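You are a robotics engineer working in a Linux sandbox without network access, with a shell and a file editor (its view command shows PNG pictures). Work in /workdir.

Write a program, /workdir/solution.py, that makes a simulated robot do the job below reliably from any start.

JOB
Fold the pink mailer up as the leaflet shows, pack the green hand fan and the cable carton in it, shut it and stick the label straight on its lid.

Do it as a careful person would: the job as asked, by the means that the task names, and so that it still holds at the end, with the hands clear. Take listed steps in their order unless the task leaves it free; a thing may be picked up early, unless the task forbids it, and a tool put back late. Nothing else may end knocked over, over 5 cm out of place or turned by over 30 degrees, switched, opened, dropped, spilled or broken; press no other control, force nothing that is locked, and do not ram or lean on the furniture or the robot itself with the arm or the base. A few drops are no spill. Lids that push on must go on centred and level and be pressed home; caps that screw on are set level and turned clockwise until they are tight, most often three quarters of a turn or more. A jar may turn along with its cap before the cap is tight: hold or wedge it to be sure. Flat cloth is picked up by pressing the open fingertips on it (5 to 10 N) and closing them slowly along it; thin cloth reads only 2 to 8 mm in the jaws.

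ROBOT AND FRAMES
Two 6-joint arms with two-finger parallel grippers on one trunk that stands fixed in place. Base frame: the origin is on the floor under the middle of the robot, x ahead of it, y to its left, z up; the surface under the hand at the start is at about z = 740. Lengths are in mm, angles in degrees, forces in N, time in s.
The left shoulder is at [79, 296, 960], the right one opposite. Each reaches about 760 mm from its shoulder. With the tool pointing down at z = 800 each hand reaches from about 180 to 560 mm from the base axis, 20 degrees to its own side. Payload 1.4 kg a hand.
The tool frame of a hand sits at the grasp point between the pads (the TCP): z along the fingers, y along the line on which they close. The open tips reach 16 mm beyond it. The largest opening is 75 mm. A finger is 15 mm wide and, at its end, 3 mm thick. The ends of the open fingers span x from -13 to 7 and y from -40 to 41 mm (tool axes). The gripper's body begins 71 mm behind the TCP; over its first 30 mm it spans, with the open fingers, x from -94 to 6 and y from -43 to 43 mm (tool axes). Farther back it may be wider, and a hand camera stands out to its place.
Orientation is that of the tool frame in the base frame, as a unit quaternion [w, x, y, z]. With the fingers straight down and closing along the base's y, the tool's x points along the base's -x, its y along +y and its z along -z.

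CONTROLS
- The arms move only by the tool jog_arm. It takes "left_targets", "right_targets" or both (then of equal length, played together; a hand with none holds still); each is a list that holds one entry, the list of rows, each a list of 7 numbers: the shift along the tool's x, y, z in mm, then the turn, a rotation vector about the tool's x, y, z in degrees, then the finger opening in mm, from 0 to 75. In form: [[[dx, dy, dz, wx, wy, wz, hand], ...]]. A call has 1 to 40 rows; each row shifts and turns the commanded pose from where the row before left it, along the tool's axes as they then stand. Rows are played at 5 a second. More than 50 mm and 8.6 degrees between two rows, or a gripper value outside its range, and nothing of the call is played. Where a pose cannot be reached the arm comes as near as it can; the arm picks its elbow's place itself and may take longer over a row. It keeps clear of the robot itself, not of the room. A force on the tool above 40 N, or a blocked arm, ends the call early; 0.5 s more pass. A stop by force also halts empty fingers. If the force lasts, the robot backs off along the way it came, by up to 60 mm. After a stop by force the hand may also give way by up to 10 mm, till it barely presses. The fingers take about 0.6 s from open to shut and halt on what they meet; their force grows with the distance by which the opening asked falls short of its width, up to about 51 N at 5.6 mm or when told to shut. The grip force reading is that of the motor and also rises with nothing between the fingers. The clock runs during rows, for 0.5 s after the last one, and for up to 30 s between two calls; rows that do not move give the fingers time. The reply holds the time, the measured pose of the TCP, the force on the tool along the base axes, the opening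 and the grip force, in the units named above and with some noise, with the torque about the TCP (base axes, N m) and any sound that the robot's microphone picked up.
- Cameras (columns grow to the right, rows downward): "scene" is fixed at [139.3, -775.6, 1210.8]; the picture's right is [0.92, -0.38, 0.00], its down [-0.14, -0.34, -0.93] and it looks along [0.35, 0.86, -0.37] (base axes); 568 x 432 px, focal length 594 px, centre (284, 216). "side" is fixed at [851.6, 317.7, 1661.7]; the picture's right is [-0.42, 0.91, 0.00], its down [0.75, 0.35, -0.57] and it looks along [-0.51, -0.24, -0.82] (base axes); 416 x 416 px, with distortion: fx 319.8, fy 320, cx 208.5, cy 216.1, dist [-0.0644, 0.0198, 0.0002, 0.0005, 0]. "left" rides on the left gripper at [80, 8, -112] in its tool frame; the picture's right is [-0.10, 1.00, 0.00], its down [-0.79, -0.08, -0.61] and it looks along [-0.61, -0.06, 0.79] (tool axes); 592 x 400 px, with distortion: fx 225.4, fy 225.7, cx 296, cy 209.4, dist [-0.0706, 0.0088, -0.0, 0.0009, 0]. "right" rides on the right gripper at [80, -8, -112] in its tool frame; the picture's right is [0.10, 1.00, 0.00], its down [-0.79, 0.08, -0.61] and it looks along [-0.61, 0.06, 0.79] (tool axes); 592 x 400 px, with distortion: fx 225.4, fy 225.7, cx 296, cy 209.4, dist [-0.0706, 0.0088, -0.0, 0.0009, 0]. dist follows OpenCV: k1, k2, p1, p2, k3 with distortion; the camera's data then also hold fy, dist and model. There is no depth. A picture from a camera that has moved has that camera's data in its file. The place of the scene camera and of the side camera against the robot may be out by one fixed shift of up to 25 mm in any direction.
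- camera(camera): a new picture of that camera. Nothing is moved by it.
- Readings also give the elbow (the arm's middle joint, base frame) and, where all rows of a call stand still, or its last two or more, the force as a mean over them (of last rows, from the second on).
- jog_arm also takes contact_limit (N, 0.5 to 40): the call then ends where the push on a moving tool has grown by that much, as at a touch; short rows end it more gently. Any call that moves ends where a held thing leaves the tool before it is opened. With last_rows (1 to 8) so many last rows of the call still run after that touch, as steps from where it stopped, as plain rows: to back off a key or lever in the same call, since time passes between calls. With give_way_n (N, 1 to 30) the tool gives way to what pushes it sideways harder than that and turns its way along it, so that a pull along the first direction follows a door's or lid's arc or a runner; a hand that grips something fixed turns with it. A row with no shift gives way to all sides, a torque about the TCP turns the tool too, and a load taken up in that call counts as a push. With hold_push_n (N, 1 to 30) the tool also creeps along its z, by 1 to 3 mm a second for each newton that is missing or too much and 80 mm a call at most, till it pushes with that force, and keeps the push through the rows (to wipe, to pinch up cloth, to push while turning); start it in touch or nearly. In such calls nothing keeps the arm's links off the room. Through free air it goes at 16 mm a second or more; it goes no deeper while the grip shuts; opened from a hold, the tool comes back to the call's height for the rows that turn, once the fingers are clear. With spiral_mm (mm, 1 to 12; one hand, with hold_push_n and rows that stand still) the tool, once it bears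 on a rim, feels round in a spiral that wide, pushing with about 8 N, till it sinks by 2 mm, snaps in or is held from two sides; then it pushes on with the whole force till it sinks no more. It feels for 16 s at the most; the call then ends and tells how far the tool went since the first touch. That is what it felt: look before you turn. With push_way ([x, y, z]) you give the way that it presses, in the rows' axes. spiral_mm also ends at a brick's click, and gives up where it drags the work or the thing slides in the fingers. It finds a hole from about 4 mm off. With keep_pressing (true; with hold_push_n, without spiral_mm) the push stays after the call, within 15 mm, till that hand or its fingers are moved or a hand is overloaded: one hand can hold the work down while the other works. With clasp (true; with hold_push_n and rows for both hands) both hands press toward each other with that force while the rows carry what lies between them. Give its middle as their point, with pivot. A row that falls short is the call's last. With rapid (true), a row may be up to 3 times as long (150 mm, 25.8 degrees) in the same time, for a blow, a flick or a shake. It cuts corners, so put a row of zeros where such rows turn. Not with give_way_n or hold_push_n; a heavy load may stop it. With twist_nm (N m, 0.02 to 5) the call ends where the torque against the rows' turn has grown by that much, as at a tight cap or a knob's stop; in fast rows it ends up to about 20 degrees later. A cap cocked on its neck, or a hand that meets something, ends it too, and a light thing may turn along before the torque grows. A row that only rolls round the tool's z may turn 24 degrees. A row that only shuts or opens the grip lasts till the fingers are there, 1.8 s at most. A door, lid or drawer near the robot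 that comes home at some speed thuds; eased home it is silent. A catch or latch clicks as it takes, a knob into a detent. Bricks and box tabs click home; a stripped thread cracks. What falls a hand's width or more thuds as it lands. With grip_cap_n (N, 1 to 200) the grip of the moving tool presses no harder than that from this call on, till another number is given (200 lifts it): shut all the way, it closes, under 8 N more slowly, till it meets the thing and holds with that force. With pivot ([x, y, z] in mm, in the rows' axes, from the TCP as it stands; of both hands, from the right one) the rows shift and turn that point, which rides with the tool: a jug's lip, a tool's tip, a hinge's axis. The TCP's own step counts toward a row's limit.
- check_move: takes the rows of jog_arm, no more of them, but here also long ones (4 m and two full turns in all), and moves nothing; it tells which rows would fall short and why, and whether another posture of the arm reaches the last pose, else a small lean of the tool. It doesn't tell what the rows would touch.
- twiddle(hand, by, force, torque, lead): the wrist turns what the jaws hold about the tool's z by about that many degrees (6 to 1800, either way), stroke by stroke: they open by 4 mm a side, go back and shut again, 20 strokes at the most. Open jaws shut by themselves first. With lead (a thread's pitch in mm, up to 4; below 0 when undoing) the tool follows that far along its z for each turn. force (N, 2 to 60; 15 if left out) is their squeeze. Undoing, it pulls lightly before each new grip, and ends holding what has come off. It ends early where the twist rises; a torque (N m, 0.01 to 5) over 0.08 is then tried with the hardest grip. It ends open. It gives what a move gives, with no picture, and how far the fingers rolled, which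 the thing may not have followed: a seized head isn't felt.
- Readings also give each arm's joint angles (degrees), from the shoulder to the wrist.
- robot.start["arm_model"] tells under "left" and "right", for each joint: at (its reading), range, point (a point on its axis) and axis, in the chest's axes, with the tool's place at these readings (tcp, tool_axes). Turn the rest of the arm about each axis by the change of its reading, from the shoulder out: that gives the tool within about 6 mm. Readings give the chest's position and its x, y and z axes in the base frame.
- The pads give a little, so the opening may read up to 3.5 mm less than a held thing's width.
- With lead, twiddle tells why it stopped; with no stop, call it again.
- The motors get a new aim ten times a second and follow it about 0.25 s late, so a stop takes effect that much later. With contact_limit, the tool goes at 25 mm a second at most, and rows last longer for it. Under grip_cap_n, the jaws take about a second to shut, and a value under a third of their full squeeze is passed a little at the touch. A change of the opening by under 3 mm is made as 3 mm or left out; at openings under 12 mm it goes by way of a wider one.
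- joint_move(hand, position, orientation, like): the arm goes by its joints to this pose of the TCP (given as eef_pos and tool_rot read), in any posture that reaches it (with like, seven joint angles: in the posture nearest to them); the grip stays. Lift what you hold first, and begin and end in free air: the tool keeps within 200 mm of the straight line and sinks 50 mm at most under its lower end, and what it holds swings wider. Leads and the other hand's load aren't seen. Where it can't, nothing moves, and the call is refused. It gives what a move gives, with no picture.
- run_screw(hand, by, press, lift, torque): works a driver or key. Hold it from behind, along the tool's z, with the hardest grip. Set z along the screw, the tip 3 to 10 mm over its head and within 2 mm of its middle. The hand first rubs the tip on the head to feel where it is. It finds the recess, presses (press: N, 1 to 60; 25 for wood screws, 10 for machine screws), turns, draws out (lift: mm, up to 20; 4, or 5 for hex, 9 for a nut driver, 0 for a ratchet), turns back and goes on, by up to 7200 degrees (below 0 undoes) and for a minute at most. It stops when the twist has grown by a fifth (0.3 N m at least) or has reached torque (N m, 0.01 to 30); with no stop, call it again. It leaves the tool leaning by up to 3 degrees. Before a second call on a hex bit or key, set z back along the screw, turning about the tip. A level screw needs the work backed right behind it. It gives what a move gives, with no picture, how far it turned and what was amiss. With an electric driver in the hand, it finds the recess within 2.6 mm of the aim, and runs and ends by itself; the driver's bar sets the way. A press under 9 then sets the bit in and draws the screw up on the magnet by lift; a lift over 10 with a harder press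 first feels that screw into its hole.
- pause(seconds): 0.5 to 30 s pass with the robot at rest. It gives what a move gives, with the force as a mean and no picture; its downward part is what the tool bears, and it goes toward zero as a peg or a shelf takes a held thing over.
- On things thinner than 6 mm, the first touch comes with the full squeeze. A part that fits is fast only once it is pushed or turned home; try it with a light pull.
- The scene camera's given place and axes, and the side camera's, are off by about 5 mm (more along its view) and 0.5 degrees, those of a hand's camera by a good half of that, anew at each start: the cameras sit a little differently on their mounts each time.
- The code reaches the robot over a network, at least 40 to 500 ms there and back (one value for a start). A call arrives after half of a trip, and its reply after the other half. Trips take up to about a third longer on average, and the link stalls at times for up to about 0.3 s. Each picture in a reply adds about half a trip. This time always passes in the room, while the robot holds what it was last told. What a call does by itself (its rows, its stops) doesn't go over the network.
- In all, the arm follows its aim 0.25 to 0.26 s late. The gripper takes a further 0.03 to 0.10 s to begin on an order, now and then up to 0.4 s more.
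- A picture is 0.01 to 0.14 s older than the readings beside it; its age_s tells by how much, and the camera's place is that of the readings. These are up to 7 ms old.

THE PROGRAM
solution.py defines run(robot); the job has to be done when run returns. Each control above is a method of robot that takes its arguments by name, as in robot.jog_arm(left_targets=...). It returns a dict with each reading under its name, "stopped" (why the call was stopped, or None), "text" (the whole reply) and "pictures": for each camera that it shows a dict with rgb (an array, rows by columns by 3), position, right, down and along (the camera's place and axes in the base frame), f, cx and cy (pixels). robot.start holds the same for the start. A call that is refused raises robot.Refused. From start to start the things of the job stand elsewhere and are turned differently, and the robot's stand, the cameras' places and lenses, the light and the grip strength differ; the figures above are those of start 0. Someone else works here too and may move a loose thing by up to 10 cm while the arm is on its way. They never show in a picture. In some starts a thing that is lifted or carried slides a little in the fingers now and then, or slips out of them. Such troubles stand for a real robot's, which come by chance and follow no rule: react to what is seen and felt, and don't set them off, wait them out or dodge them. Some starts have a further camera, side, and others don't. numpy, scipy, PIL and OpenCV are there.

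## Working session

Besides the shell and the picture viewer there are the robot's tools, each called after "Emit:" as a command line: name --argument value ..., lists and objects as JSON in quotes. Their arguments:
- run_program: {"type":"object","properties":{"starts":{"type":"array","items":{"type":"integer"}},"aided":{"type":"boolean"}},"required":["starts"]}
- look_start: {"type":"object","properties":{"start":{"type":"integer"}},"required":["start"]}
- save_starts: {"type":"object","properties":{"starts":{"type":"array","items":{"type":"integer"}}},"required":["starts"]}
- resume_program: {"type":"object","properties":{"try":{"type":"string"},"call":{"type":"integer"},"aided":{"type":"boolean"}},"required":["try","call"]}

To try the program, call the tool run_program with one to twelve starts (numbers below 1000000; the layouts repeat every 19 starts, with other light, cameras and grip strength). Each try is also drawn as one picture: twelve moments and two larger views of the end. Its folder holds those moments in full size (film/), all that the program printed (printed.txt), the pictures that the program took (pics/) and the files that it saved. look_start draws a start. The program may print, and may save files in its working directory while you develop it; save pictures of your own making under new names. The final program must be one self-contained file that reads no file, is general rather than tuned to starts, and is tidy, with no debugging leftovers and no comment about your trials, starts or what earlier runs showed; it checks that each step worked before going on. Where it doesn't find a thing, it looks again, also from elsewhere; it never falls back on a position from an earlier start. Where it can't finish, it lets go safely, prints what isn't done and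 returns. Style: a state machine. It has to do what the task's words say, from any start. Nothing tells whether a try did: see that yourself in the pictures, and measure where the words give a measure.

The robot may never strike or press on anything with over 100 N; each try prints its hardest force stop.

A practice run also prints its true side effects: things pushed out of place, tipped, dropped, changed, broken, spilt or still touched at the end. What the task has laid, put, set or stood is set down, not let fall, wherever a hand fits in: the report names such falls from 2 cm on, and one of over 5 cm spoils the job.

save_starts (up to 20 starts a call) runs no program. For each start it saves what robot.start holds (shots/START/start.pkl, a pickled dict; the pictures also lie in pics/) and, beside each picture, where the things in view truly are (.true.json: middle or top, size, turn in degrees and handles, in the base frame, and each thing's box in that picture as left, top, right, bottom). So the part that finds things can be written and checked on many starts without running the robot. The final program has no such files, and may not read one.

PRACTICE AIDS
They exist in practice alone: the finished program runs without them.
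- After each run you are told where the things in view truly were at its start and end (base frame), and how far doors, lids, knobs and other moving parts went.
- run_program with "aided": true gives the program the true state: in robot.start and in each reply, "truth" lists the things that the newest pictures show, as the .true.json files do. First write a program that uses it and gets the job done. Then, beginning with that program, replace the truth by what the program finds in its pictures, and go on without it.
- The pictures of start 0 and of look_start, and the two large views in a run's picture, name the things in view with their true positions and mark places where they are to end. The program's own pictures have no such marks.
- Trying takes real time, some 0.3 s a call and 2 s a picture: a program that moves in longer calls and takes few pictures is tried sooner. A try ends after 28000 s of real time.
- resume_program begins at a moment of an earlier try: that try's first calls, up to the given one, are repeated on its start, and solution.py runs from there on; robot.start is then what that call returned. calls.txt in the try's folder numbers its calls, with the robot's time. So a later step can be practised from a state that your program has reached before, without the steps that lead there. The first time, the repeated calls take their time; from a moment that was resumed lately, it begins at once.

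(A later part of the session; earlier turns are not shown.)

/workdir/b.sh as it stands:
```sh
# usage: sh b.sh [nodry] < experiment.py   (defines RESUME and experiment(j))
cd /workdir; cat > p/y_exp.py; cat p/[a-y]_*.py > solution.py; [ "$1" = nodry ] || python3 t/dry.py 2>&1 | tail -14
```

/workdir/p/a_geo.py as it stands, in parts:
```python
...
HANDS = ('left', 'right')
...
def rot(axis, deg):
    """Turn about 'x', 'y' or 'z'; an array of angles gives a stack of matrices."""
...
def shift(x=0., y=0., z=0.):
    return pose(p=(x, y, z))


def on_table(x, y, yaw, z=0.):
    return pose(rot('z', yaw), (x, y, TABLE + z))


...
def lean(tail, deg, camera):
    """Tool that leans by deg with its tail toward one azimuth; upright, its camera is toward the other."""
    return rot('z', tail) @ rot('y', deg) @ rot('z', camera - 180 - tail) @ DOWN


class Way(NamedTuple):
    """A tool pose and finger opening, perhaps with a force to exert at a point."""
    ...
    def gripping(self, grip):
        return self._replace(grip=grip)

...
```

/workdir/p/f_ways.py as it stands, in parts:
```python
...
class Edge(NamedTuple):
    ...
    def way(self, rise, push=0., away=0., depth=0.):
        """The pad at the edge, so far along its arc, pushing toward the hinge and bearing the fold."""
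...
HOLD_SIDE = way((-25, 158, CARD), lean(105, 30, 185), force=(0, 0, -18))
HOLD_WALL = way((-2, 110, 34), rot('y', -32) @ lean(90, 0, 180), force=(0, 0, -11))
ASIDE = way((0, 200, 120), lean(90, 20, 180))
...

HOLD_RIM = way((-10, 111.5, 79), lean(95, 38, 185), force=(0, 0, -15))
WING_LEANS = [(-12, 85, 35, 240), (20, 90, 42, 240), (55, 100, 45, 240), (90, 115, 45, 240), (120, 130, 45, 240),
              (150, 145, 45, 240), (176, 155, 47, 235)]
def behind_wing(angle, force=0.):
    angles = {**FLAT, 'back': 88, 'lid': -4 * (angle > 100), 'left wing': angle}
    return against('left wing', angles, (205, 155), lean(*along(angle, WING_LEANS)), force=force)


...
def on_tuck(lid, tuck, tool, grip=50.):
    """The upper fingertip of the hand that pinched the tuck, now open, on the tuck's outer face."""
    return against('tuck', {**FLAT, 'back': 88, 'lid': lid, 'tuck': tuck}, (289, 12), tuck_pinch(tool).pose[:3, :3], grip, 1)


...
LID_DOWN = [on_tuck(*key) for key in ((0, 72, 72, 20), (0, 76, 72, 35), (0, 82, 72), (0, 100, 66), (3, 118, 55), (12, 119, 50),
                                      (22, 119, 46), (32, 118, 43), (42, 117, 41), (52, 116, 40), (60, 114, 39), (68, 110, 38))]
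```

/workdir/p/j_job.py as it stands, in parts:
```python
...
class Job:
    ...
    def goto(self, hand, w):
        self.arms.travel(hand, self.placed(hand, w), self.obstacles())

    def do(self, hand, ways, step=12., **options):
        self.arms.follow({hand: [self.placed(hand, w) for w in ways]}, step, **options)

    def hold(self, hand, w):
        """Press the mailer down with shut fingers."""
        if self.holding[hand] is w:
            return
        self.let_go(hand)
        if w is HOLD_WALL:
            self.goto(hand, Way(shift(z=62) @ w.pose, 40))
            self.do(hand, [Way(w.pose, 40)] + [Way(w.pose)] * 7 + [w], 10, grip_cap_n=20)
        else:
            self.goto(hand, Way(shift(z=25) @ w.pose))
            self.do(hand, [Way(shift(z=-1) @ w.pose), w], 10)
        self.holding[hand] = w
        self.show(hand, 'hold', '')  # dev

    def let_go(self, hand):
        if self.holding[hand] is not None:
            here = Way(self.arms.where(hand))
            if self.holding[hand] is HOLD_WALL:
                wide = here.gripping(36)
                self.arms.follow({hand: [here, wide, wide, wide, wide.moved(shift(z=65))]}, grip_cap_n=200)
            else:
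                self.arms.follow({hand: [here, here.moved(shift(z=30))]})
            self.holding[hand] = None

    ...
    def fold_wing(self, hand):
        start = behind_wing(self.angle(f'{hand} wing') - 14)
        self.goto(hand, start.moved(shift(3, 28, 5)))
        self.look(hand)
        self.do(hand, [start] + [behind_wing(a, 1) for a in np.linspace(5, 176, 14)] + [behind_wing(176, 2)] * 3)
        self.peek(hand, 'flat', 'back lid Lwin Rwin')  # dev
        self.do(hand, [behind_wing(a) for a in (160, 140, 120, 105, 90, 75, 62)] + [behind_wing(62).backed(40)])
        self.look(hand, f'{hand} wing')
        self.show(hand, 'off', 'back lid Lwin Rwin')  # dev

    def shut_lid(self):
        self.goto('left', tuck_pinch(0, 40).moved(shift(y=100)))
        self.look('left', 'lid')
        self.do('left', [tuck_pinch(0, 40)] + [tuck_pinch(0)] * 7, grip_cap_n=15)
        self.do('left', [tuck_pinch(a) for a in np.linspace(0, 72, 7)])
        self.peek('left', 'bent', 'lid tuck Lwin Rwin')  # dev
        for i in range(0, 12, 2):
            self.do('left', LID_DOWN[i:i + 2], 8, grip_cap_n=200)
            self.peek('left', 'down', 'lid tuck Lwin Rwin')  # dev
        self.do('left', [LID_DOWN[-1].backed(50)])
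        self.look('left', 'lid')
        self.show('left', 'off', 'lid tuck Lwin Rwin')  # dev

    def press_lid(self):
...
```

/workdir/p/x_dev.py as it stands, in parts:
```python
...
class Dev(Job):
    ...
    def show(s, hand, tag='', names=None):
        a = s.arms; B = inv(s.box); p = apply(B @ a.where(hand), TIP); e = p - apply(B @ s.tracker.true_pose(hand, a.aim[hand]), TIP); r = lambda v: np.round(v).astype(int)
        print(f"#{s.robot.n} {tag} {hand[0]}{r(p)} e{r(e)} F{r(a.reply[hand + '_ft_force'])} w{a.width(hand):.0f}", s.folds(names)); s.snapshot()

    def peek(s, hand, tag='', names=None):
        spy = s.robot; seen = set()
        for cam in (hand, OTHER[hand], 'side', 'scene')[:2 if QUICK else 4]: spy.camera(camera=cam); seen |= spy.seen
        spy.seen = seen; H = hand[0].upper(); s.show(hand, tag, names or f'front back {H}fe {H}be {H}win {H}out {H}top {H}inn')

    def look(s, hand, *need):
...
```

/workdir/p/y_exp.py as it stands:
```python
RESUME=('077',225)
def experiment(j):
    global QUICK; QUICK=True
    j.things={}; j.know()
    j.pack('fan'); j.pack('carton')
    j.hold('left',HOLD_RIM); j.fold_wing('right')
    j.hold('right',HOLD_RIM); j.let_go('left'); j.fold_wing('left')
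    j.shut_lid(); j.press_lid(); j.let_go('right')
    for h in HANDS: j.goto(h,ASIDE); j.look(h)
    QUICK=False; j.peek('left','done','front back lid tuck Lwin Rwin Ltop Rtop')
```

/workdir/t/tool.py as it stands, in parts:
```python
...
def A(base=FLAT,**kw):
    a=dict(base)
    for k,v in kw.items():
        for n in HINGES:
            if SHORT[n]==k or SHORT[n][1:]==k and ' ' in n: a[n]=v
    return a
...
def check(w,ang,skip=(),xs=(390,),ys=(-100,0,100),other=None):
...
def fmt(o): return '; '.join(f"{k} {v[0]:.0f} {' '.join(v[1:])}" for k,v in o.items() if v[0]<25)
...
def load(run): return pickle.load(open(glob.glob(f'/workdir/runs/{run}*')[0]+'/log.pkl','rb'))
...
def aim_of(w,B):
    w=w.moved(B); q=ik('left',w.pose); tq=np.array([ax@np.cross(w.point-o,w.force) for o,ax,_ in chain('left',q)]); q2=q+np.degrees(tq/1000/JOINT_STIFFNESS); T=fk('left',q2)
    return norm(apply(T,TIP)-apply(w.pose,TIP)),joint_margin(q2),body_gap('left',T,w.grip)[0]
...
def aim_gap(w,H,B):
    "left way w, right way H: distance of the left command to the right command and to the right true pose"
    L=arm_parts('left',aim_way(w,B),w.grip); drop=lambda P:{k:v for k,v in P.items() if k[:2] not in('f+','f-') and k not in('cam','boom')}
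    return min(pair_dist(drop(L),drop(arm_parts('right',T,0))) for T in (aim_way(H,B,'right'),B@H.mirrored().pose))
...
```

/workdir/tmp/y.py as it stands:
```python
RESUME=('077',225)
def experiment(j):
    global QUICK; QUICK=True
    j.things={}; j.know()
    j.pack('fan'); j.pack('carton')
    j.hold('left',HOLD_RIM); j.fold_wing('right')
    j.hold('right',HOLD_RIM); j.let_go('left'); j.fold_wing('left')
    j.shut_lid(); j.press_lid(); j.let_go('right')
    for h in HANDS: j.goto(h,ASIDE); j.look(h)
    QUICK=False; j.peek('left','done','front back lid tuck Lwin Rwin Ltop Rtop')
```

Emit:
resume_program --try "runs/077_start2" --call 225 --aided true

```text
start 2: the program ran to its end; ended at 604 s after 36 calls; force stops 0; side effects: none; picture: runs/078_start2/film.png
truly, at the start (base frame, mm): pink mailer middle [318.0, -10.0, 741.0], turned -92.0 degrees; green hand fan middle [248.0, 391.0, 761.0], turned -166.0 degrees; pink mailer inside top [322.0, -10.0, 743.0], turned -92.0 degrees; cable carton middle [532.0, 304.0, 749.0], turned -173.0 degrees; label middle [503.0, -377.0, 815.0], turned -97.0 degrees; pink mailer left inner wall middle [325.0, 222.0, 741.0], turned to 0.0 degrees (shut 90.0, open 0.0); pink mailer left wall top middle [324.0, 182.0, 741.0], turned to 0.0 degrees (shut 90.0, open 0.0); pink mailer left outer wall middle [322.0, 141.0, 741.0], turned to 0.0 degrees (shut 90.0, open 0.0); pink mailer left back ear middle [420.0, 125.0, 741.0], turned to 0.0 degrees (shut 90.0, open 0.0); pink mailer right front ear middle [216.0, -144.0, 741.0], turned to -0.0 degrees (shut 90.0, open 0.0); pink mailer right outer wall middle [313.0, -160.0, 741.0], turned to -0.0 degrees (shut 90.0, open 0.0); pink mailer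 left front ear middle [224.0, 131.0, 741.0], turned to -0.0 degrees (shut 90.0, open 0.0); pink mailer front wall middle [219.0, -7.0, 741.0], turned to 0.0 degrees (shut 90.0, open 0.0); pink mailer right wall top middle [312.0, -201.0, 741.0], turned to 0.0 degrees (shut 90.0, open 0.0); pink mailer right back ear middle [412.0, -150.0, 741.0], turned to 0.0 degrees (shut 90.0, open 0.0); pink mailer right inner wall middle [311.0, -242.0, 741.0], turned to 0.0 degrees (shut 90.0, open 0.0)
truly, at the end (base frame, mm): pink mailer middle [354.0, 12.0, 741.0], turned -103.0 degrees; green hand fan middle [349.0, 12.0, 764.0], turned 166.0 degrees; cable carton middle [362.0, 65.0, 780.0], turned 168.0 degrees; label middle [503.0, -377.0, 815.0], turned -97.0 degrees; pink mailer left wall top middle [379.0, 120.0, 817.0], turned to 88.9 degrees (shut 90.0, open 0.0); pink mailer right front ear middle [296.0, -87.0, 778.0], turned to 89.6 degrees (shut 90.0, open 0.0); pink mailer left front ear middle [346.0, 127.0, 778.0], turned to 89.6 degrees (shut 90.0, open 0.0); pink mailer left outer wall middle [379.0, 123.0, 779.0], turned to 89.6 degrees (shut 90.0, open 0.0); pink mailer left inner wall middle [378.0, 116.0, 780.0], turned to 90.6 degrees (shut 90.0, open 0.0); pink mailer right outer wall middle [328.0, -98.0, 779.0], turned to 89.7 degrees (shut 90.0, open 0.0); pink mailer left lid wing middle [446.0, 125.0, 876.0], turned to -3.1 degrees (shut 90.0, open 0.0); pink mailer right inner wall middle [330.0, -91.0, 780.0], turned to 96.6 degrees (shut 90.0, open 0.0); pink mailer right wall top middle [329.0, -95.0, 817.0], turned to 82.8 degrees (shut 90.0, open 0.0); pink mailer front wall middle [294.0, 26.0, 779.0], turned to 89.5 degrees (shut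 90.0, open 0.0); pink mailer lid middle [415.0, -2.0, 876.0], turned to 0.4 degrees (shut 90.0, open 0.0); pink mailer right lid wing middle [373.0, -122.0, 877.0], turned to 29.9 degrees (shut 90.0, open 0.0)
truly, parts that move: pink mailer left inner wall turns from 90 (shut) to 0 (open) degrees: 0 at the start, 0 to 108.5 on the way, 90.6 at the end; pink mailer left wall top turns from 90 (shut) to 0 (open) degrees: 0 at the start, 0 to 99.4 on the way, 88.9 at the end; pink mailer left outer wall turns from 90 (shut) to 0 (open) degrees: 0 at the start, 0 to 90.3 on the way, 89.6 at the end; pink mailer left back ear turns from 90 (shut) to 0 (open) degrees: 0 at the start, 0 to 90 on the way, 89.5 at the end; pink mailer right front ear turns from 90 (shut) to 0 (open) degrees: -0 at the start, -0 to 89.8 on the way, 89.6 at the end; pink mailer right outer wall turns from 90 (shut) to 0 (open) degrees: -0 at the start, -0 to 90.2 on the way, 89.7 at the end; pink mailer left front ear turns from 90 (shut) to 0 (open) degrees: -0 at the start, -0 to 90 on the way, 89.6 at the end; pink mailer front wall turns from 90 (shut) to 0 (open) degrees: 0 at the start, 0 to 89.5 on the way, 89.5 at the end
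#227 shut l[-132  408    9] e[ 1  0 -1] F[-1 -1  0] w36  box[375, 14, 741, -1, 0]
#231 above l[ -3  31 113] e[-3  1 -2] F[-3  4 -1] w36 back=89 lid=-1 box[375, 14, 741, -1, 0]
#234 down l[ 0 30 18] e[-1  0 -2] F[ 2 -3  0] w36 back=89 lid=-1 box[375, 14, 741, -1, 0]
#237 put l[ -2  31 109] e[-2  1 -6] F[ 1 -1  0] w46 back=89 lid=-1 box[374, 14, 741, -1, 0]
('fan', array([-3., -4., 24.]), 179, 4)
#239 shut l[160 294   3] e[ 1  1 -1] F[0 0 1] w39  box[374, 14, 741, -1, 0]
#243 above l[  1  51 128] e[-1 -1 -2] F[-2  1 -1] w39 back=89? lid=-1 box[374, 14, 741, -1, 0]
#246 down l[ 1 53 36] e[-1  1  1] F[-1  1  0] w39 back=89 lid=-1 box[374, 14, 741, -1, 0]
#249 put l[  2  54 125] e[ 0  2 -5] F[-1  0 -1] w49 back=89? lid=-1 box[374, 14, 741, -1, 0]
('carton', array([-4., 51., 40.]), -179, 4)
#251 hold l[-10 114  75] e[ 19 -31  39] F[ 0 -1 14] w0  box[378, 15, 741, -2, 0]
#256 flat r[ 82 -71 159] e[ 12 -19   7] F[-1 -7  4] w0 back=91 lid=4 Lwin=-17 Rwin=58 box[366, 15, 755, -8, 7]
#258 off r[  90 -134  172] e[-4  1 -2] F[ 1  2 -1] w0 back=91 lid=2 Lwin=-3 Rwin=30 box[342, 10, 745, -19, 2]
#260 hold r[ -40 -164   37] e[-1  2  2] F[1 0 0] w0  box[354, 12, 741, -13, 0]
TROUBLE 261 the left arm cannot reach that far ['experiment', 'fold_wing', 'goto', 'travel']
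== end @261 t=604 front=90 back=91? Lfe=90 Lbe=90 Lwin=-3 Lout=90 Ltop=89 Linn=91 Rfe=90? Rbe=90? Rwin=30? Rout=90 Rtop=83 Rinn=97 box[354, 12, 741, -13, 0]
```

```bash
cd /workdir/t; python3 lg.py 078 "*range(226,262)" txt | cut -c1-220 | tail -14; python3 lg.py 078 "232,233,247,248,252+1,255,256,258" pic 4 0.66
```

```text
248 camera 569.4 l[  2.  54. 125.] r[  -1. -198.  118.] front=89 Lfe=90 Lbe=90 Lwin=-3 Lout=90 Ltop=88 Linn=91 Rtop=84 [374.0, 14.0, 741.0, -1.0, 0] [363.7  15.   -0.3]
249 camera 569.4 l[  2.  54. 125.] r[  -1. -198.  118.] front=89 Lfe=90 Lbe=90 Lwin=-3 Lout=90 Ltop=88 Linn=91 Rtop=84 [374.0, 14.0, 741.0, -1.0, 0] [363.7  15.   -0.3]
250 jog_arm 574.1 l[-12. 113. 103.] r[  -1. -198.  118.] Lfe=90 Lbe=90 Lwin=-7 Lout=90 Ltop=88 Linn=91 Rfe=90 Rout=90 Rtop=84 Rinn=96 [376.0, 14.0, 741.0, -1.0, 0] [363.7  15.   -0.3]
251 jog_arm 576.7 l[-10. 114.  75.] r[  -1. -198.  118.] front=89 Lfe=90 Lbe=90 Lwin=-7 Lout=90 Ltop=88 Linn=91 Rout=90 Rtop=84 Rinn=96 [378.0, 15.0, 741.0, -2.0, 0] [363.7  15.   -0.3]
252 jog_arm 579.9 l[-10. 114.  75.] r[  93. -176.  149.] front=89 back=89 Lfe=90 Lbe=90 Lwin=-7 Lout=90 Ltop=88 Linn=91 Rtop=84 [378.0, 15.0, 741.0, -2.0, 0] [363.7  15.   -0.3]
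253 camera 579.9 l[-10. 114.  75.] r[  93. -176.  149.] front=89 back=89 Lfe=90 Lbe=90 Lwin=-7 Lout=90 Ltop=88 Linn=91 Rtop=84 [378.0, 15.0, 741.0, -2.0, 0] [363.7  15.   -0.3]
254 jog_arm 588.3 l[-22. 120.  74.] r[ 82. -71. 159.] front=89 lid=4 Lfe=90 Lbe=90 Lwin=-17 Lout=90 Ltop=89 Linn=91 Rwin=58 Rtop=83 [366.0, 15.0, 755.0, -8.0, 7] [370.4  17.   -2.5]
255 camera 588.3 l[-22. 120.  74.] r[ 82. -71. 159.] front=89 lid=4 Lfe=90 Lwin=-17 Lout=90 Ltop=89 Linn=91 Rwin=58 Rtop=83 Rinn=96 [366.0, 15.0, 755.0, -8.0, 7] [370.4  17.   -2.5]
256 camera 588.3 l[-22. 120.  74.] r[ 82. -71. 159.] front=89 back=91 lid=4 Lfe=90 Lwin=-17 Lout=90 Ltop=89 Linn=91 Rwin=58 Rtop=83 Rinn=96 [366.0, 15.0, 755.0, -8.0, 7] [370.4  17.   -2.5]
257 jog_arm 593.6 l[-23. 111.  75.] r[  13. -159.  172.] front=89 back=91 Lfe=90 Lwin=-3 Lout=90 Ltop=89 Linn=91 Rwin=30 Rout=90 Rtop=83 [342.0, 10.0, 745.0, -19.0, 2] [370.4  17.   -2.5]
258 camera 593.6 l[-23. 111.  75.] r[  13. -159.  172.] front=89 back=91 Lfe=90 Lbe=90 Lwin=-3 Lout=90 Ltop=89 Linn=91 Rwin=30 Rtop=83 [342.0, 10.0, 745.0, -19.0, 2] [370.4  17.   -2.5]
259 jog_arm 598.8 l[-20. 116.  75.] r[ -18. -115.  103.] front=90 Lfe=90 Lbe=90 Lwin=-3 Lout=90 Ltop=89 Linn=91 Rwin=56 Rout=90 Rtop=83 Rinn=97 [350.0, 12.0, 741.0, -15.0, 0] [333.7  13.4 -18.5]
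260 jog_arm 601.8 l[-20. 116.  75.] r[ -40. -164.   37.] front=90 Lfe=90 Lbe=90 Lwin=-3 Lout=90 Ltop=89 Linn=91 Rwin=30 Rout=90 Rtop=83 Rinn=97 [354.0, 12.0, 741.0, -13.0, 0] [333.7  13.4 -18.5]
261 jog_arm 604.0 l[-22. 113. 102.] r[ -40. -165.   36.] front=90 Lfe=90 Lbe=90 Lwin=-3 Lout=90 Ltop=89 Linn=91 Rout=90 Rtop=83 Rinn=97 [354.0, 12.0, 741.0, -13.0, 0] [333.7  13.4 -18.5]
```

View /workdir/tmp/a.png

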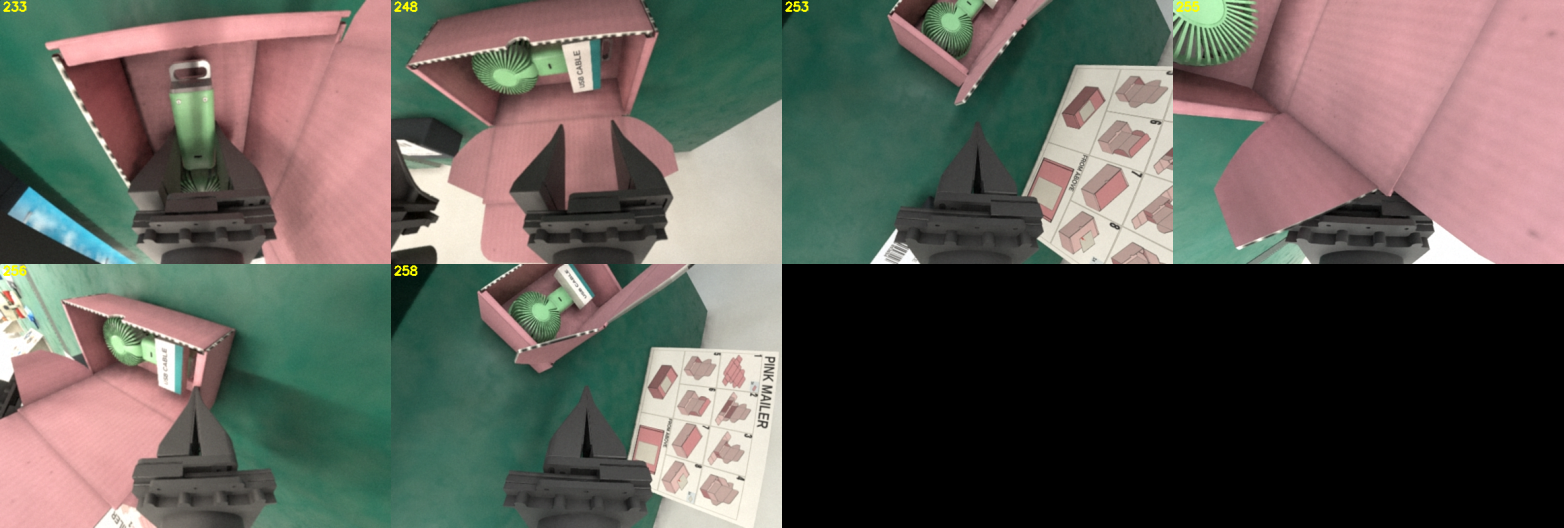

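```bash
cd /workdir; cat > t/o9.py <<'E'
from tool import *
OPEN=A(front=88,back=88,fe=90,be=90,out=90,top=88,inn=92,win=88)
for Y,t,b in ((70,15,0),(70,12,8),(60,12,8),(78,12,8)):
  H=way((-60,Y,48),rot('y',-b)@lean(90,t,90),force=(3,0,-16))
  print(Y,t,b,fmt(check(H.gripping(30),OPEN,('front',),xs=(370,),ys=(-100,0,100))),aim_of(H,on_table(370,0,0)),aim_of(H,on_table(370,-100,0)))
  print('   ',[(a,fmt({'h':check(behind_wing(a),A(OPEN,Lwin=a),('Lwin',),xs=(370,),other=H)['hand']})) for a in (100,130,150,176)], aim_gap(behind_wing(176,2),H,on_table(370,0,0)))
E
cd t; python3 o9.py
```

```text
70 15 0 card 14 rail Lwin (np.float64(31.00523279402192), np.float64(54.89820228729029), np.float64(110.69971736045255)) (np.float64(46.701239691977285), np.float64(54.50627982187864), np.float64(111.1340454296103))
    [(100, ''), (130, ''), (150, ''), (176, '')] (np.float64(53.69203793959927), 'rail', 'yawm')
70 12 8 card 21 f+1 Linn (np.float64(35.89586775352916), np.float64(50.029230391524166), np.float64(91.57841350133043)) (np.float64(49.165570780872535), np.float64(57.587785812415135), np.float64(93.1014532994533))
    [(100, ''), (130, ''), (150, 'h 14 cam yawm'), (176, 'h 3 cam yawm')] (np.float64(60.68920738712909), 'rail', 'yawm')
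60 12 8  (np.float64(37.06440220548326), np.float64(51.90423880326361), np.float64(91.68181186871414)) (np.float64(50.68485532893528), np.float64(56.4669673407347), np.float64(93.36058496450559))
    [(100, ''), (130, ''), (150, 'h 7 cam yawm'), (176, 'h 2 cam yawm')] (np.float64(53.36698946981224), 'rail', 'yawm')
78 12 8 card 14 f+1 Linn (np.float64(34.986480388729355), np.float64(48.576653294434266), np.float64(91.50217280955373)) (np.float64(47.97501621043217), np.float64(58.4434292150214), np.float64(92.92365441045493))
    [(100, ''), (130, ''), (150, 'h 21 cam yawm'), (176, 'h 8 cam yawm')] (np.float64(67.0552989724743), 'rail', 'yawm')
```

```bash
cd /workdir; python3 - <<'E'
f='p/f_ways.py'; s=open(f).read()
s=s.replace("rot('y', -32) @ lean(90, 0, 180), force=(0, 0, -11))","rot('y', -32) @ lean(90, 0, 180), 40, force=(0, 0, -11))")
s=s.replace("WING_LEANS = [","HOLD_CORNER = way((-60, 72, 46), lean(90, 16, 90), 34, force=(3, 0, -16))\nWING_LEANS = [")
open(f,'w').write(s)
f='p/j_job.py'; s=open(f).read()
s=s.replace('''        if w is HOLD_WALL:
            self.goto(hand, Way(shift(z=62) @ w.pose, 40))
            self.do(hand, [Way(w.pose, 40)] + [Way(w.pose)] * 7 + [w], 10, grip_cap_n=20)''','''        if w.grip:
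            self.goto(hand, Way(shift(z=62) @ w.pose, w.grip))
            self.do(hand, [Way(w.pose, w.grip)] + [Way(w.pose)] * 7 + [w.gripping(0)], 10, grip_cap_n=30)''')
s=s.replace('''"""Press the mailer down with shut fingers."""''','''"""Press the mailer down; a way with open fingers first shuts them on a wall."""''')
s=s.replace('''            if self.holding[hand] is HOLD_WALL:
                wide = here.gripping(36)''','''            if self.holding[hand].grip:
                wide = here.gripping(self.holding[hand].grip - 4)''')
s=s.replace('''        self.do(hand, [start] + [behind_wing(a, 1) for a in np.linspace(5, 176, 14)] + [behind_wing(176, 2)] * 3)
''','''        self.do(hand, [start] + [behind_wing(a, 1.5) for a in np.linspace(5, 90, 7)])
        self.peek(hand, 'half', 'back lid Lwin Rwin')  # dev
        self.do(hand, [behind_wing(a, 1.5) for a in np.linspace(103, 176, 7)] + [behind_wing(176, 2)] * 3)
''')
open(f,'w').write(s)
E
sh b.sh <<'E'
RESUME=('078',249)
def experiment(j):
    global QUICK; QUICK=True
    j.hold('left',HOLD_CORNER); j.fold_wing('right'); j.let_go('left'); j.goto('left',ASIDE)
    j.hold('right',HOLD_CORNER); j.fold_wing('left')
    j.goto('left',ASIDE); j.hold('right',HOLD_RIM)
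    j.shut_lid(); j.press_lid(); j.let_go('right')
    for h in HANDS: j.goto(h,ASIDE); j.look(h)
    QUICK=False; j.peek('left','done','front back lid tuck Lwin Rwin Ltop Rtop')
E
tail -3 runs/078_start2/calls.txt; sed -n 245,252p runs/078_start2/calls.txt | cut -c1-100
```

```text
dry done, t=114
259 598.8 s jog_arm
260 601.8 s jog_arm
261 604.0 s jog_arm
245 565.0 s camera
246 565.5 s camera
247 569.4 s jog_arm
248 569.8 s camera
249 570.2 s camera
250 574.1 s jog_arm
251 576.7 s jog_arm
252 579.9 s jog_arm
```

```bash
cd /workdir; sed -i "s/RESUME=('078',249)/RESUME=('077',225)/; s/    j.hold('left',HOLD_CORNER); j.fold_wing('right')/    j.things={}; j.know(); j.pack('fan'); j.pack('carton')\n&/" p/y_exp.py; cp p/y_exp.py tmp/y.py; sh b.sh nodry < tmp/y.py; cat p/y_exp.py
```

```text
RESUME=('077',225)
def experiment(j):
    global QUICK; QUICK=True
    j.things={}; j.know(); j.pack('fan'); j.pack('carton')
    j.hold('left',HOLD_CORNER); j.fold_wing('right'); j.let_go('left'); j.goto('left',ASIDE)
    j.hold('right',HOLD_CORNER); j.fold_wing('left')
    j.goto('left',ASIDE); j.hold('right',HOLD_RIM)
    j.shut_lid(); j.press_lid(); j.let_go('right')
    for h in HANDS: j.goto(h,ASIDE); j.look(h)
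    QUICK=False; j.peek('left','done','front back lid tuck Lwin Rwin Ltop Rtop')
```

Emit:
resume_program --try "runs/077_start2" --call 225 --aided true

```text
start 2: the program ran to its end; ended at 714 s after 95 calls; force stops 0; side effects: none; picture: runs/079_start2/film.png
truly, at the start (base frame, mm): pink mailer middle [318.0, -10.0, 741.0], turned -92.0 degrees; green hand fan middle [248.0, 391.0, 761.0], turned -166.0 degrees; pink mailer inside top [322.0, -10.0, 743.0], turned -92.0 degrees; cable carton middle [532.0, 304.0, 749.0], turned -173.0 degrees; label middle [503.0, -377.0, 815.0], turned -97.0 degrees; pink mailer left inner wall middle [325.0, 222.0, 741.0], turned to 0.0 degrees (shut 90.0, open 0.0); pink mailer left wall top middle [324.0, 182.0, 741.0], turned to 0.0 degrees (shut 90.0, open 0.0); pink mailer left outer wall middle [322.0, 141.0, 741.0], turned to 0.0 degrees (shut 90.0, open 0.0); pink mailer left back ear middle [420.0, 125.0, 741.0], turned to 0.0 degrees (shut 90.0, open 0.0); pink mailer right front ear middle [216.0, -144.0, 741.0], turned to -0.0 degrees (shut 90.0, open 0.0); pink mailer right outer wall middle [313.0, -160.0, 741.0], turned to -0.0 degrees (shut 90.0, open 0.0); pink mailer left front ear middle [224.0, 131.0, 741.0], turned to -0.0 degrees (shut 90.0, open 0.0); pink mailer front wall middle [219.0, -7.0, 741.0], turned to 0.0 degrees (shut 90.0, open 0.0); pink mailer right wall top middle [312.0, -201.0, 741.0], turned to 0.0 degrees (shut 90.0, open 0.0); pink mailer right back ear middle [412.0, -150.0, 741.0], turned to 0.0 degrees (shut 90.0, open 0.0); pink mailer right inner wall middle [311.0, -242.0, 741.0], turned to 0.0 degrees (shut 90.0, open 0.0)
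truly, at the end (base frame, mm): pink mailer middle [509.0, 12.0, 741.0], turned -85.0 degrees; green hand fan middle [502.0, 11.0, 764.0], turned -177.0 degrees; cable carton middle [498.0, 66.0, 780.0], turned -176.0 degrees; label middle [503.0, -377.0, 815.0], turned -97.0 degrees; pink mailer right lid wing middle [517.0, -89.0, 842.0], turned to 93.0 degrees (shut 90.0, open 0.0); pink mailer right wall top middle [518.0, -98.0, 817.0], turned to 82.6 degrees (shut 90.0, open 0.0); pink mailer left lid wing middle [501.0, 111.0, 842.0], turned to 93.9 degrees (shut 90.0, open 0.0); pink mailer left wall top middle [500.0, 121.0, 817.0], turned to 87.9 degrees (shut 90.0, open 0.0); pink mailer right outer wall middle [518.0, -102.0, 779.0], turned to 89.7 degrees (shut 90.0, open 0.0); pink mailer right inner wall middle [518.0, -94.0, 780.0], turned to 96.8 degrees (shut 90.0, open 0.0); pink mailer left outer wall middle [500.0, 125.0, 779.0], turned to 89.6 degrees (shut 90.0, open 0.0); pink mailer left inner wall middle [500.0, 118.0, 780.0], turned to 91.5 degrees (shut 90.0, open 0.0); pink mailer lid middle [530.0, 13.0, 861.0], turned to 41.5 degrees (shut 90.0, open 0.0); pink mailer tuck flap middle [458.0, 7.0, 916.0], turned to 29.3 degrees (shut 90.0, open 0.0); label feeder middle [536.0, -382.0, 777.0], turned -97.0 degrees; pink mailer front wall middle [448.0, 7.0, 779.0], turned to 90.0 degrees (shut 90.0, open 0.0)
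truly, parts that move: pink mailer left inner wall turns from 90 (shut) to 0 (open) degrees: 0 at the start, 0 to 91.5 on the way, 91.5 at the end; pink mailer left wall top turns from 90 (shut) to 0 (open) degrees: 0 at the start, 0 to 88.2 on the way, 87.9 at the end; pink mailer left outer wall turns from 90 (shut) to 0 (open) degrees: 0 at the start, 0 to 89.7 on the way, 89.6 at the end; pink mailer left back ear turns from 90 (shut) to 0 (open) degrees: 0 at the start, 0 to 89.6 on the way, 89.5 at the end; pink mailer right front ear turns from 90 (shut) to 0 (open) degrees: -0 at the start, -0 to 89.6 on the way, 89.6 at the end; pink mailer right outer wall turns from 90 (shut) to 0 (open) degrees: -0 at the start, -0 to 89.7 on the way, 89.7 at the end; pink mailer left front ear turns from 90 (shut) to 0 (open) degrees: -0 at the start, -0 to 89.6 on the way, 89.6 at the end; pink mailer front wall turns from 90 (shut) to 0 (open) degrees: 0 at the start, 0 to 90.8 on the way, 90 at the end
, 741, 0, 0]
#246 down l[ 1 52 36] e[-1  0  1] F[0 0 0] w39 back=89 lid=-1 box[374, 14, 741, 0, 0]
#249 put l[  1  54 125] e[-1  2 -5] F[ 0  0 -1] w49 back=89? lid=-1 box[374, 14, 741, 0, 0]
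('carton', array([-2., 50., 40.]), -180, 4)
#251 hold l[-60  75  43] e[  7 -24  20] F[-3  1 14] w3  box[373, 14, 741, 0, 0]
#256 half r[  17 -111  147] e[ 4 -5 -2] F[ 5 -2  0] w0 back=91 lid=3 Lwin=-3? Rwin=80 box[373, 14, 742, 0, 0]
#259 flat r[ 60 -52 147] e[-10   0  -5] F[-1  0  1] w0 back=88 lid=-5 Lwin=-3? Rwin=170 box[373, 14, 741, 0, 0]
#261 off r[  13 -162  171] e[-3  2 -3] F[-1  0 -1] w0 back=89 lid=-5? Lwin=-3? Rwin=93 box[373, 14, 741, 0, 0]
#265 hold r[-63 -72  45] e[10 29 25] F[-2 -2 13] w3  box[374, 14, 741, 0, 0]
#270 half l[ 18 113 145] e[ 7  8 -4] F[2 3 0] w0 back=89? lid=3 Lwin=79 Rwin=93 box[374, 14, 742, 0, 0]
#273 flat l[ 61  53 145] e[-9  1 -8] F[-1  1  0] w0 back=88 lid=-4 Lwin=172 Rwin=93 box[374, 14, 741, 0, 0]
#275 off l[ 13 162 171] e[-3  0 -4] F[-1  0 -1] w0 back=89 lid=-4? Lwin=94 Rwin=93 box[374, 14, 742, 0, 0]
#279 hold r[ -15 -113   74] e[21 32 39] F[ 2  1 13] w0  box[374, 14, 741, 0, 0]
#285 bent l[ 36  11 206] e[-2 -1 -1] F[0 0 2] w3 lid=8 tuck=59 Lwin=94 Rwin=93 box[395, 9, 742, -1, 0]
#288 down l[ 35   9 207] e[ 3 -3 17] F[0 1 3] w35 lid=9 tuck=43 Lwin=94 Rwin=93 box[395, 9, 741, -1, 0]
#291 down l[ 28   8 188] e[ 4 -4 15] F[0 0 2] w50 lid=10 tuck=48 Lwin=94 Rwin=93 box[395, 9, 741, -1, 0]
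#294 down l[ 10   6 182] e[12 -6 23] F[ 2 -1  2] w50 lid=17 tuck=39 Lwin=94 Rwin=93 box[395, 9, 741, -1, 0]
#297 down l[-23   3 164] e[14 -9 24] F[1 0 4] w50 lid=33 tuck=38 Lwin=94 Rwin=93 box[395, 9, 741, -1, 0]
#300 down l[-52   4 123] e[ 9 -8 15] F[0 0 2] w50 lid=58 tuck=32 Lwin=94 Rwin=93 box[395, 9, 741, -1, 0]
#303 down l[-66   5  91] e[ 8 -7 12] F[-3  2  3] w50 lid=75 tuck=19 Lwin=94 Rwin=93 box[395, 9, 741, -1, 0]
#305 off l[-119   35  117] e[ 3 -3  3] F[ 1  0 -1] w50 lid=63 tuck=27 Lwin=94 Rwin=93 box[394, 10, 741, -1, 0]
#309 pressed l[-68  38  49] e[-3 -3  4] F[-1  0  1] w0 lid=68 tuck=36 Lwin=94 Rwin=93 box[496, 15, 741, 1, 0]
#311 off l[-144   18  113] e[-2  2 -5] F[ 0  0 -1] w0 lid=42 tuck=29 Lwin=94 Rwin=93 box[509, 12, 741, 5, 0]
#320 done l[  5 204 123] e[0 1 3] F[ 0  0 -1] w0 front=90 back=91? lid=42 tuck=29 Lwin=94 Rwin=93 Ltop=88 Rtop=83 box[509, 12, 741, 5, 0]
== end @320 t=712 front=90 back=91? lid=42 tuck=29 Lfe=90 Lbe=90? Lwin=94 Lout=90 Ltop=88 Linn=92 Rfe=90? Rbe=90? Rwin=93 Rout=90 Rtop=83 Rinn=97 box[509, 12, 741, 5, 0]
```

```bash
cd /workdir/t; python3 lg.py 079 "*range(279,290)" txt | sed 's/front=.*Linn=9.//; s/Rfe.*Rinn=9.//' | cut -c1-220; python3 lg.py 079 "281,284,285,290,291,299,300,302,303,305,308,309" pic 4 0.66
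```

```text
279 jog_arm 652.3 l[ -0. 201. 120.] r[ -15. -113.   74.] Lfe=90 Lbe=90 Lwin=94 Lout=90 Ltop=88 Linn=91 Rbe=90 Rwin=93 Rout=90 Rtop=83 Rinn=96 [374.0, 14.0, 741.0, 0.0, 0] [365.2  16.6  -0.1]
280 jog_arm 656.1 l[ 70. 113. 228.] r[ -15. -113.   74.] front=90 back=89 Lwin=94 Ltop=88 Rbe=90 Rwin=93 Rout=90 Rtop=83 Rinn=96 [374.0, 14.0, 741.0, 0.0, 0] [365.2  16.6  -0.1]
281 camera 656.1 l[ 70. 113. 228.] r[ -15. -113.   74.]  Rwin=93 Rout=90 Rtop=83 Rinn=96 [374.0, 14.0, 741.0, 0.0, 0] [365.2  16.6  -0.1]
282 jog_arm 663.2 l[ 69.  13. 228.] r[ -14. -113.   74.]  Rwin=93 Rout=90 Rtop=83 Rinn=96 [374.0, 14.0, 741.0, 0.0, 0] [364.6  16.1  -0. ]
283 jog_arm 667.8 l[ 36.  11. 206.] r[ -33. -138.   39.]  Rwin=93 Rout=90 Rtop=83 Rinn=97 [395.0, 9.0, 742.0, -1.0, 0] [364.6  16.1  -0. ]
284 camera 667.8 l[ 36.  11. 206.] r[ -33. -138.   39.] front=90 lid=8 tuck=59 Lwin=94 Ltop=88  [395.0, 9.0, 742.0, -1.0, 0] [364.6  16.1  -0. ]
285 camera 667.8 l[ 36.  11. 206.] r[ -33. -138.   39.] front=90 lid=8 tuck=59 Lwin=94 Ltop=88  [395.0, 9.0, 742.0, -1.0, 0] [364.6  16.1  -0. ]
286 jog_arm 670.4 l[ 35.   9. 207.] r[ -34. -138.   38.] front=90 lid=9 tuck=43 Lwin=94 Ltop=88  [395.0, 9.0, 741.0, -1.0, 0] [364.6  16.1  -0. ]
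287 camera 670.4 l[ 35.   9. 207.] r[ -34. -138.   38.] front=90 back=91 lid=9 tuck=43 Lwin=94 Ltop=88  [395.0, 9.0, 741.0, -1.0, 0] [364.6  16.1  -0. ]
288 camera 670.4 l[ 35.   9. 207.] r[ -34. -138.   38.] front=90 back=91 lid=9 tuck=43 Lwin=94 Ltop=88  [395.0, 9.0, 741.0, -1.0, 0] [364.6  16.1  -0. ]
289 jog_arm 672.9 l[ 28.   8. 188.] r[ -34. -138.   38.] front=90 back=91 lid=10 tuck=48 Lwin=94 Ltop=88  [395.0, 9.0, 741.0, -1.0, 0] [364.6  16.1  -0. ]
```

View /workdir/tmp/a.png

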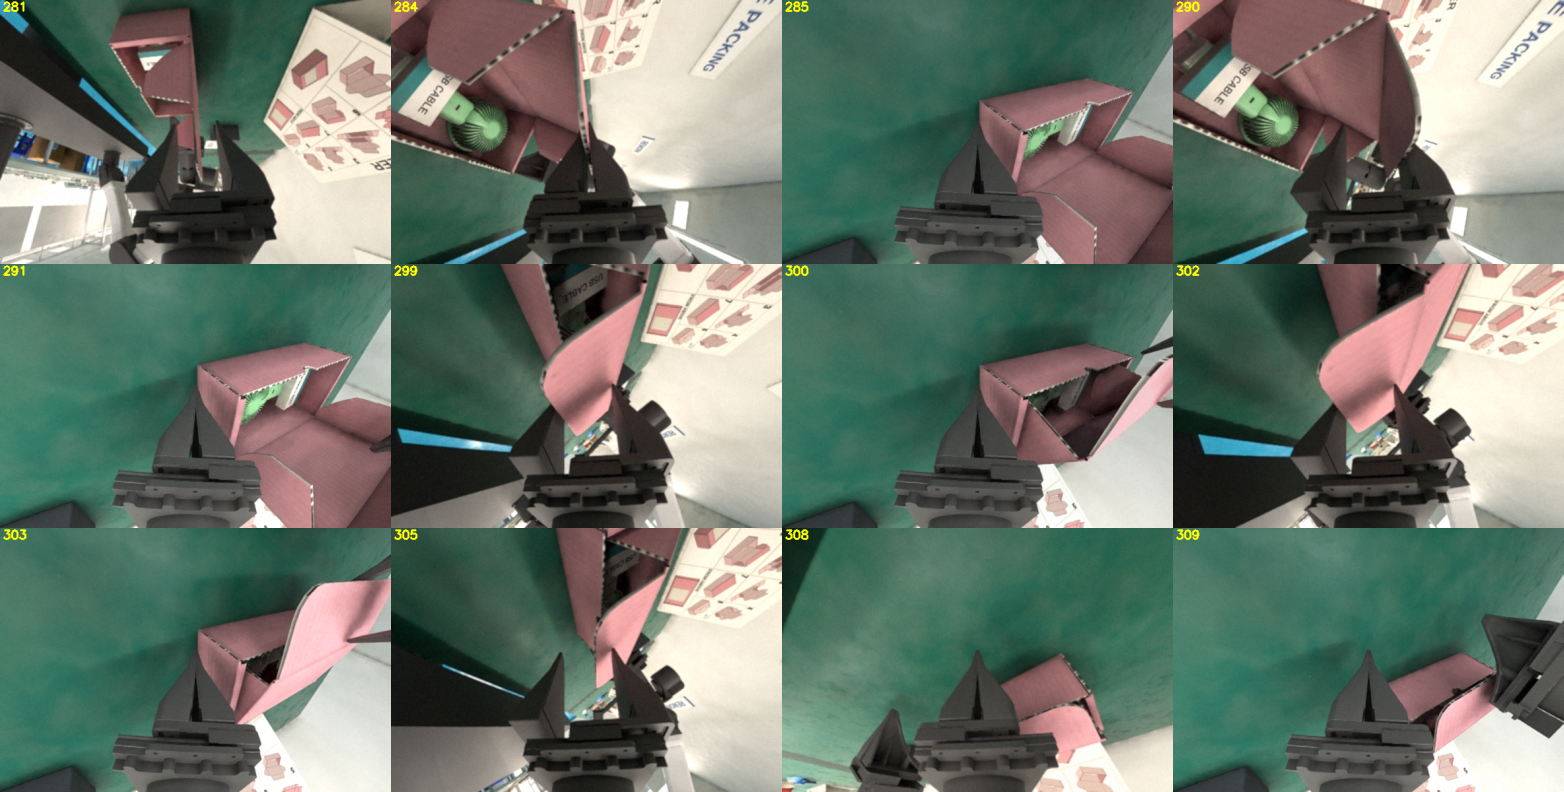

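```bash
cd /workdir
python3 - <<'E'
f='p/f_ways.py'; s=open(f).read()
s=s.replace("HOLD_RIM = way((-10, 111.5, 79), lean(95, 38, 185), force=(0, 0, -15))","HOLD_RIM = way((-10, 107.5, 79), lean(95, 38, 185), force=(0, -2.5, -19))")
s=s.replace("(289, 12), tuck_pinch","(296, 12), tuck_pinch")
open(f,'w').write(s)
f='p/j_job.py'; s=open(f).read()
s=s.replace('''            self.goto(hand, Way(shift(z=25) @ w.pose))
''','''            self.goto(hand, Way(shift(z=25) @ w.pose))
            self.look(hand)
''')
s=s.replace('''        for i in range(0, 12, 2):
            self.do('left', LID_DOWN[i:i + 2], 8, grip_cap_n=200)
''','''        for i in range(0, 12, 2):
            self.do('left', LID_DOWN[i:i + 2], 8, grip_cap_n=200); self.show('right', 'holder', '')
''')
open(f,'w').write(s)
E
sh b.sh <<'E'
RESUME=('079',277)
def experiment(j):
    global QUICK; QUICK=True
    j.hold('right',HOLD_RIM)
    j.shut_lid(); j.press_lid(); j.let_go('right')
    for h in HANDS: j.goto(h,ASIDE); j.look(h)
    QUICK=False; j.peek('left','done','front back lid tuck Lwin Rwin Ltop Rtop')
E
python3 -c "
import pickle; print(sorted(pickle.load(open('runs/079_start2/snaps.pkl','rb'))))"
```

```text
Traceback (most recent call last):
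  File "/workdir/t/dry.py", line 53, in <module>
    try: g['run'](fake); print('dry done, t=%.0f'%fake.t)
         ~~~~~~~~^^^^^^
  File "solution.py", line 1365, in run
    if RESUME: j.restore(*RESUME); j.holding = {h: w and next(v for k, v in globals().items() if k.startswith('HOLD_') and norm(v.point - w.point) < 15) for h, w in j.holding.items()}
               ~~~~~~~~~^^^^^^^^^
  File "solution.py", line 1318, in restore
    d = thaw(pickle.load(open(glob.glob(f'/workdir/runs/{run}_*')[0] + '/snaps.pkl', 'rb'))[n])
             ~~~~~~~~~~~~~~~~~~~~~~~~~~~~~~~~~~~~~~~~~~~~~~~~~~~~~~~~~~~~~~~~~~~~~~~~~~~~~~^^^
KeyError: 277
[227, 231, 234, 237, 239, 243, 246, 249, 251, 256, 259, 261, 265, 270, 273, 275, 279, 285, 288, 291, 294, 297, 300, 303, 305, 309, 311, 320]
```

```bash
cd /workdir; sh b.sh <<'E'
RESUME=('079',275)
def experiment(j):
    global QUICK; QUICK=True
    j.goto('left',ASIDE); j.hold('right',HOLD_RIM)
    j.shut_lid(); j.press_lid(); j.let_go('right')
    for h in HANDS: j.goto(h,ASIDE); j.look(h)
    QUICK=False; j.peek('left','done','front back lid tuck Lwin Rwin Ltop Rtop')
E
```

```text
dry done, t=59
```

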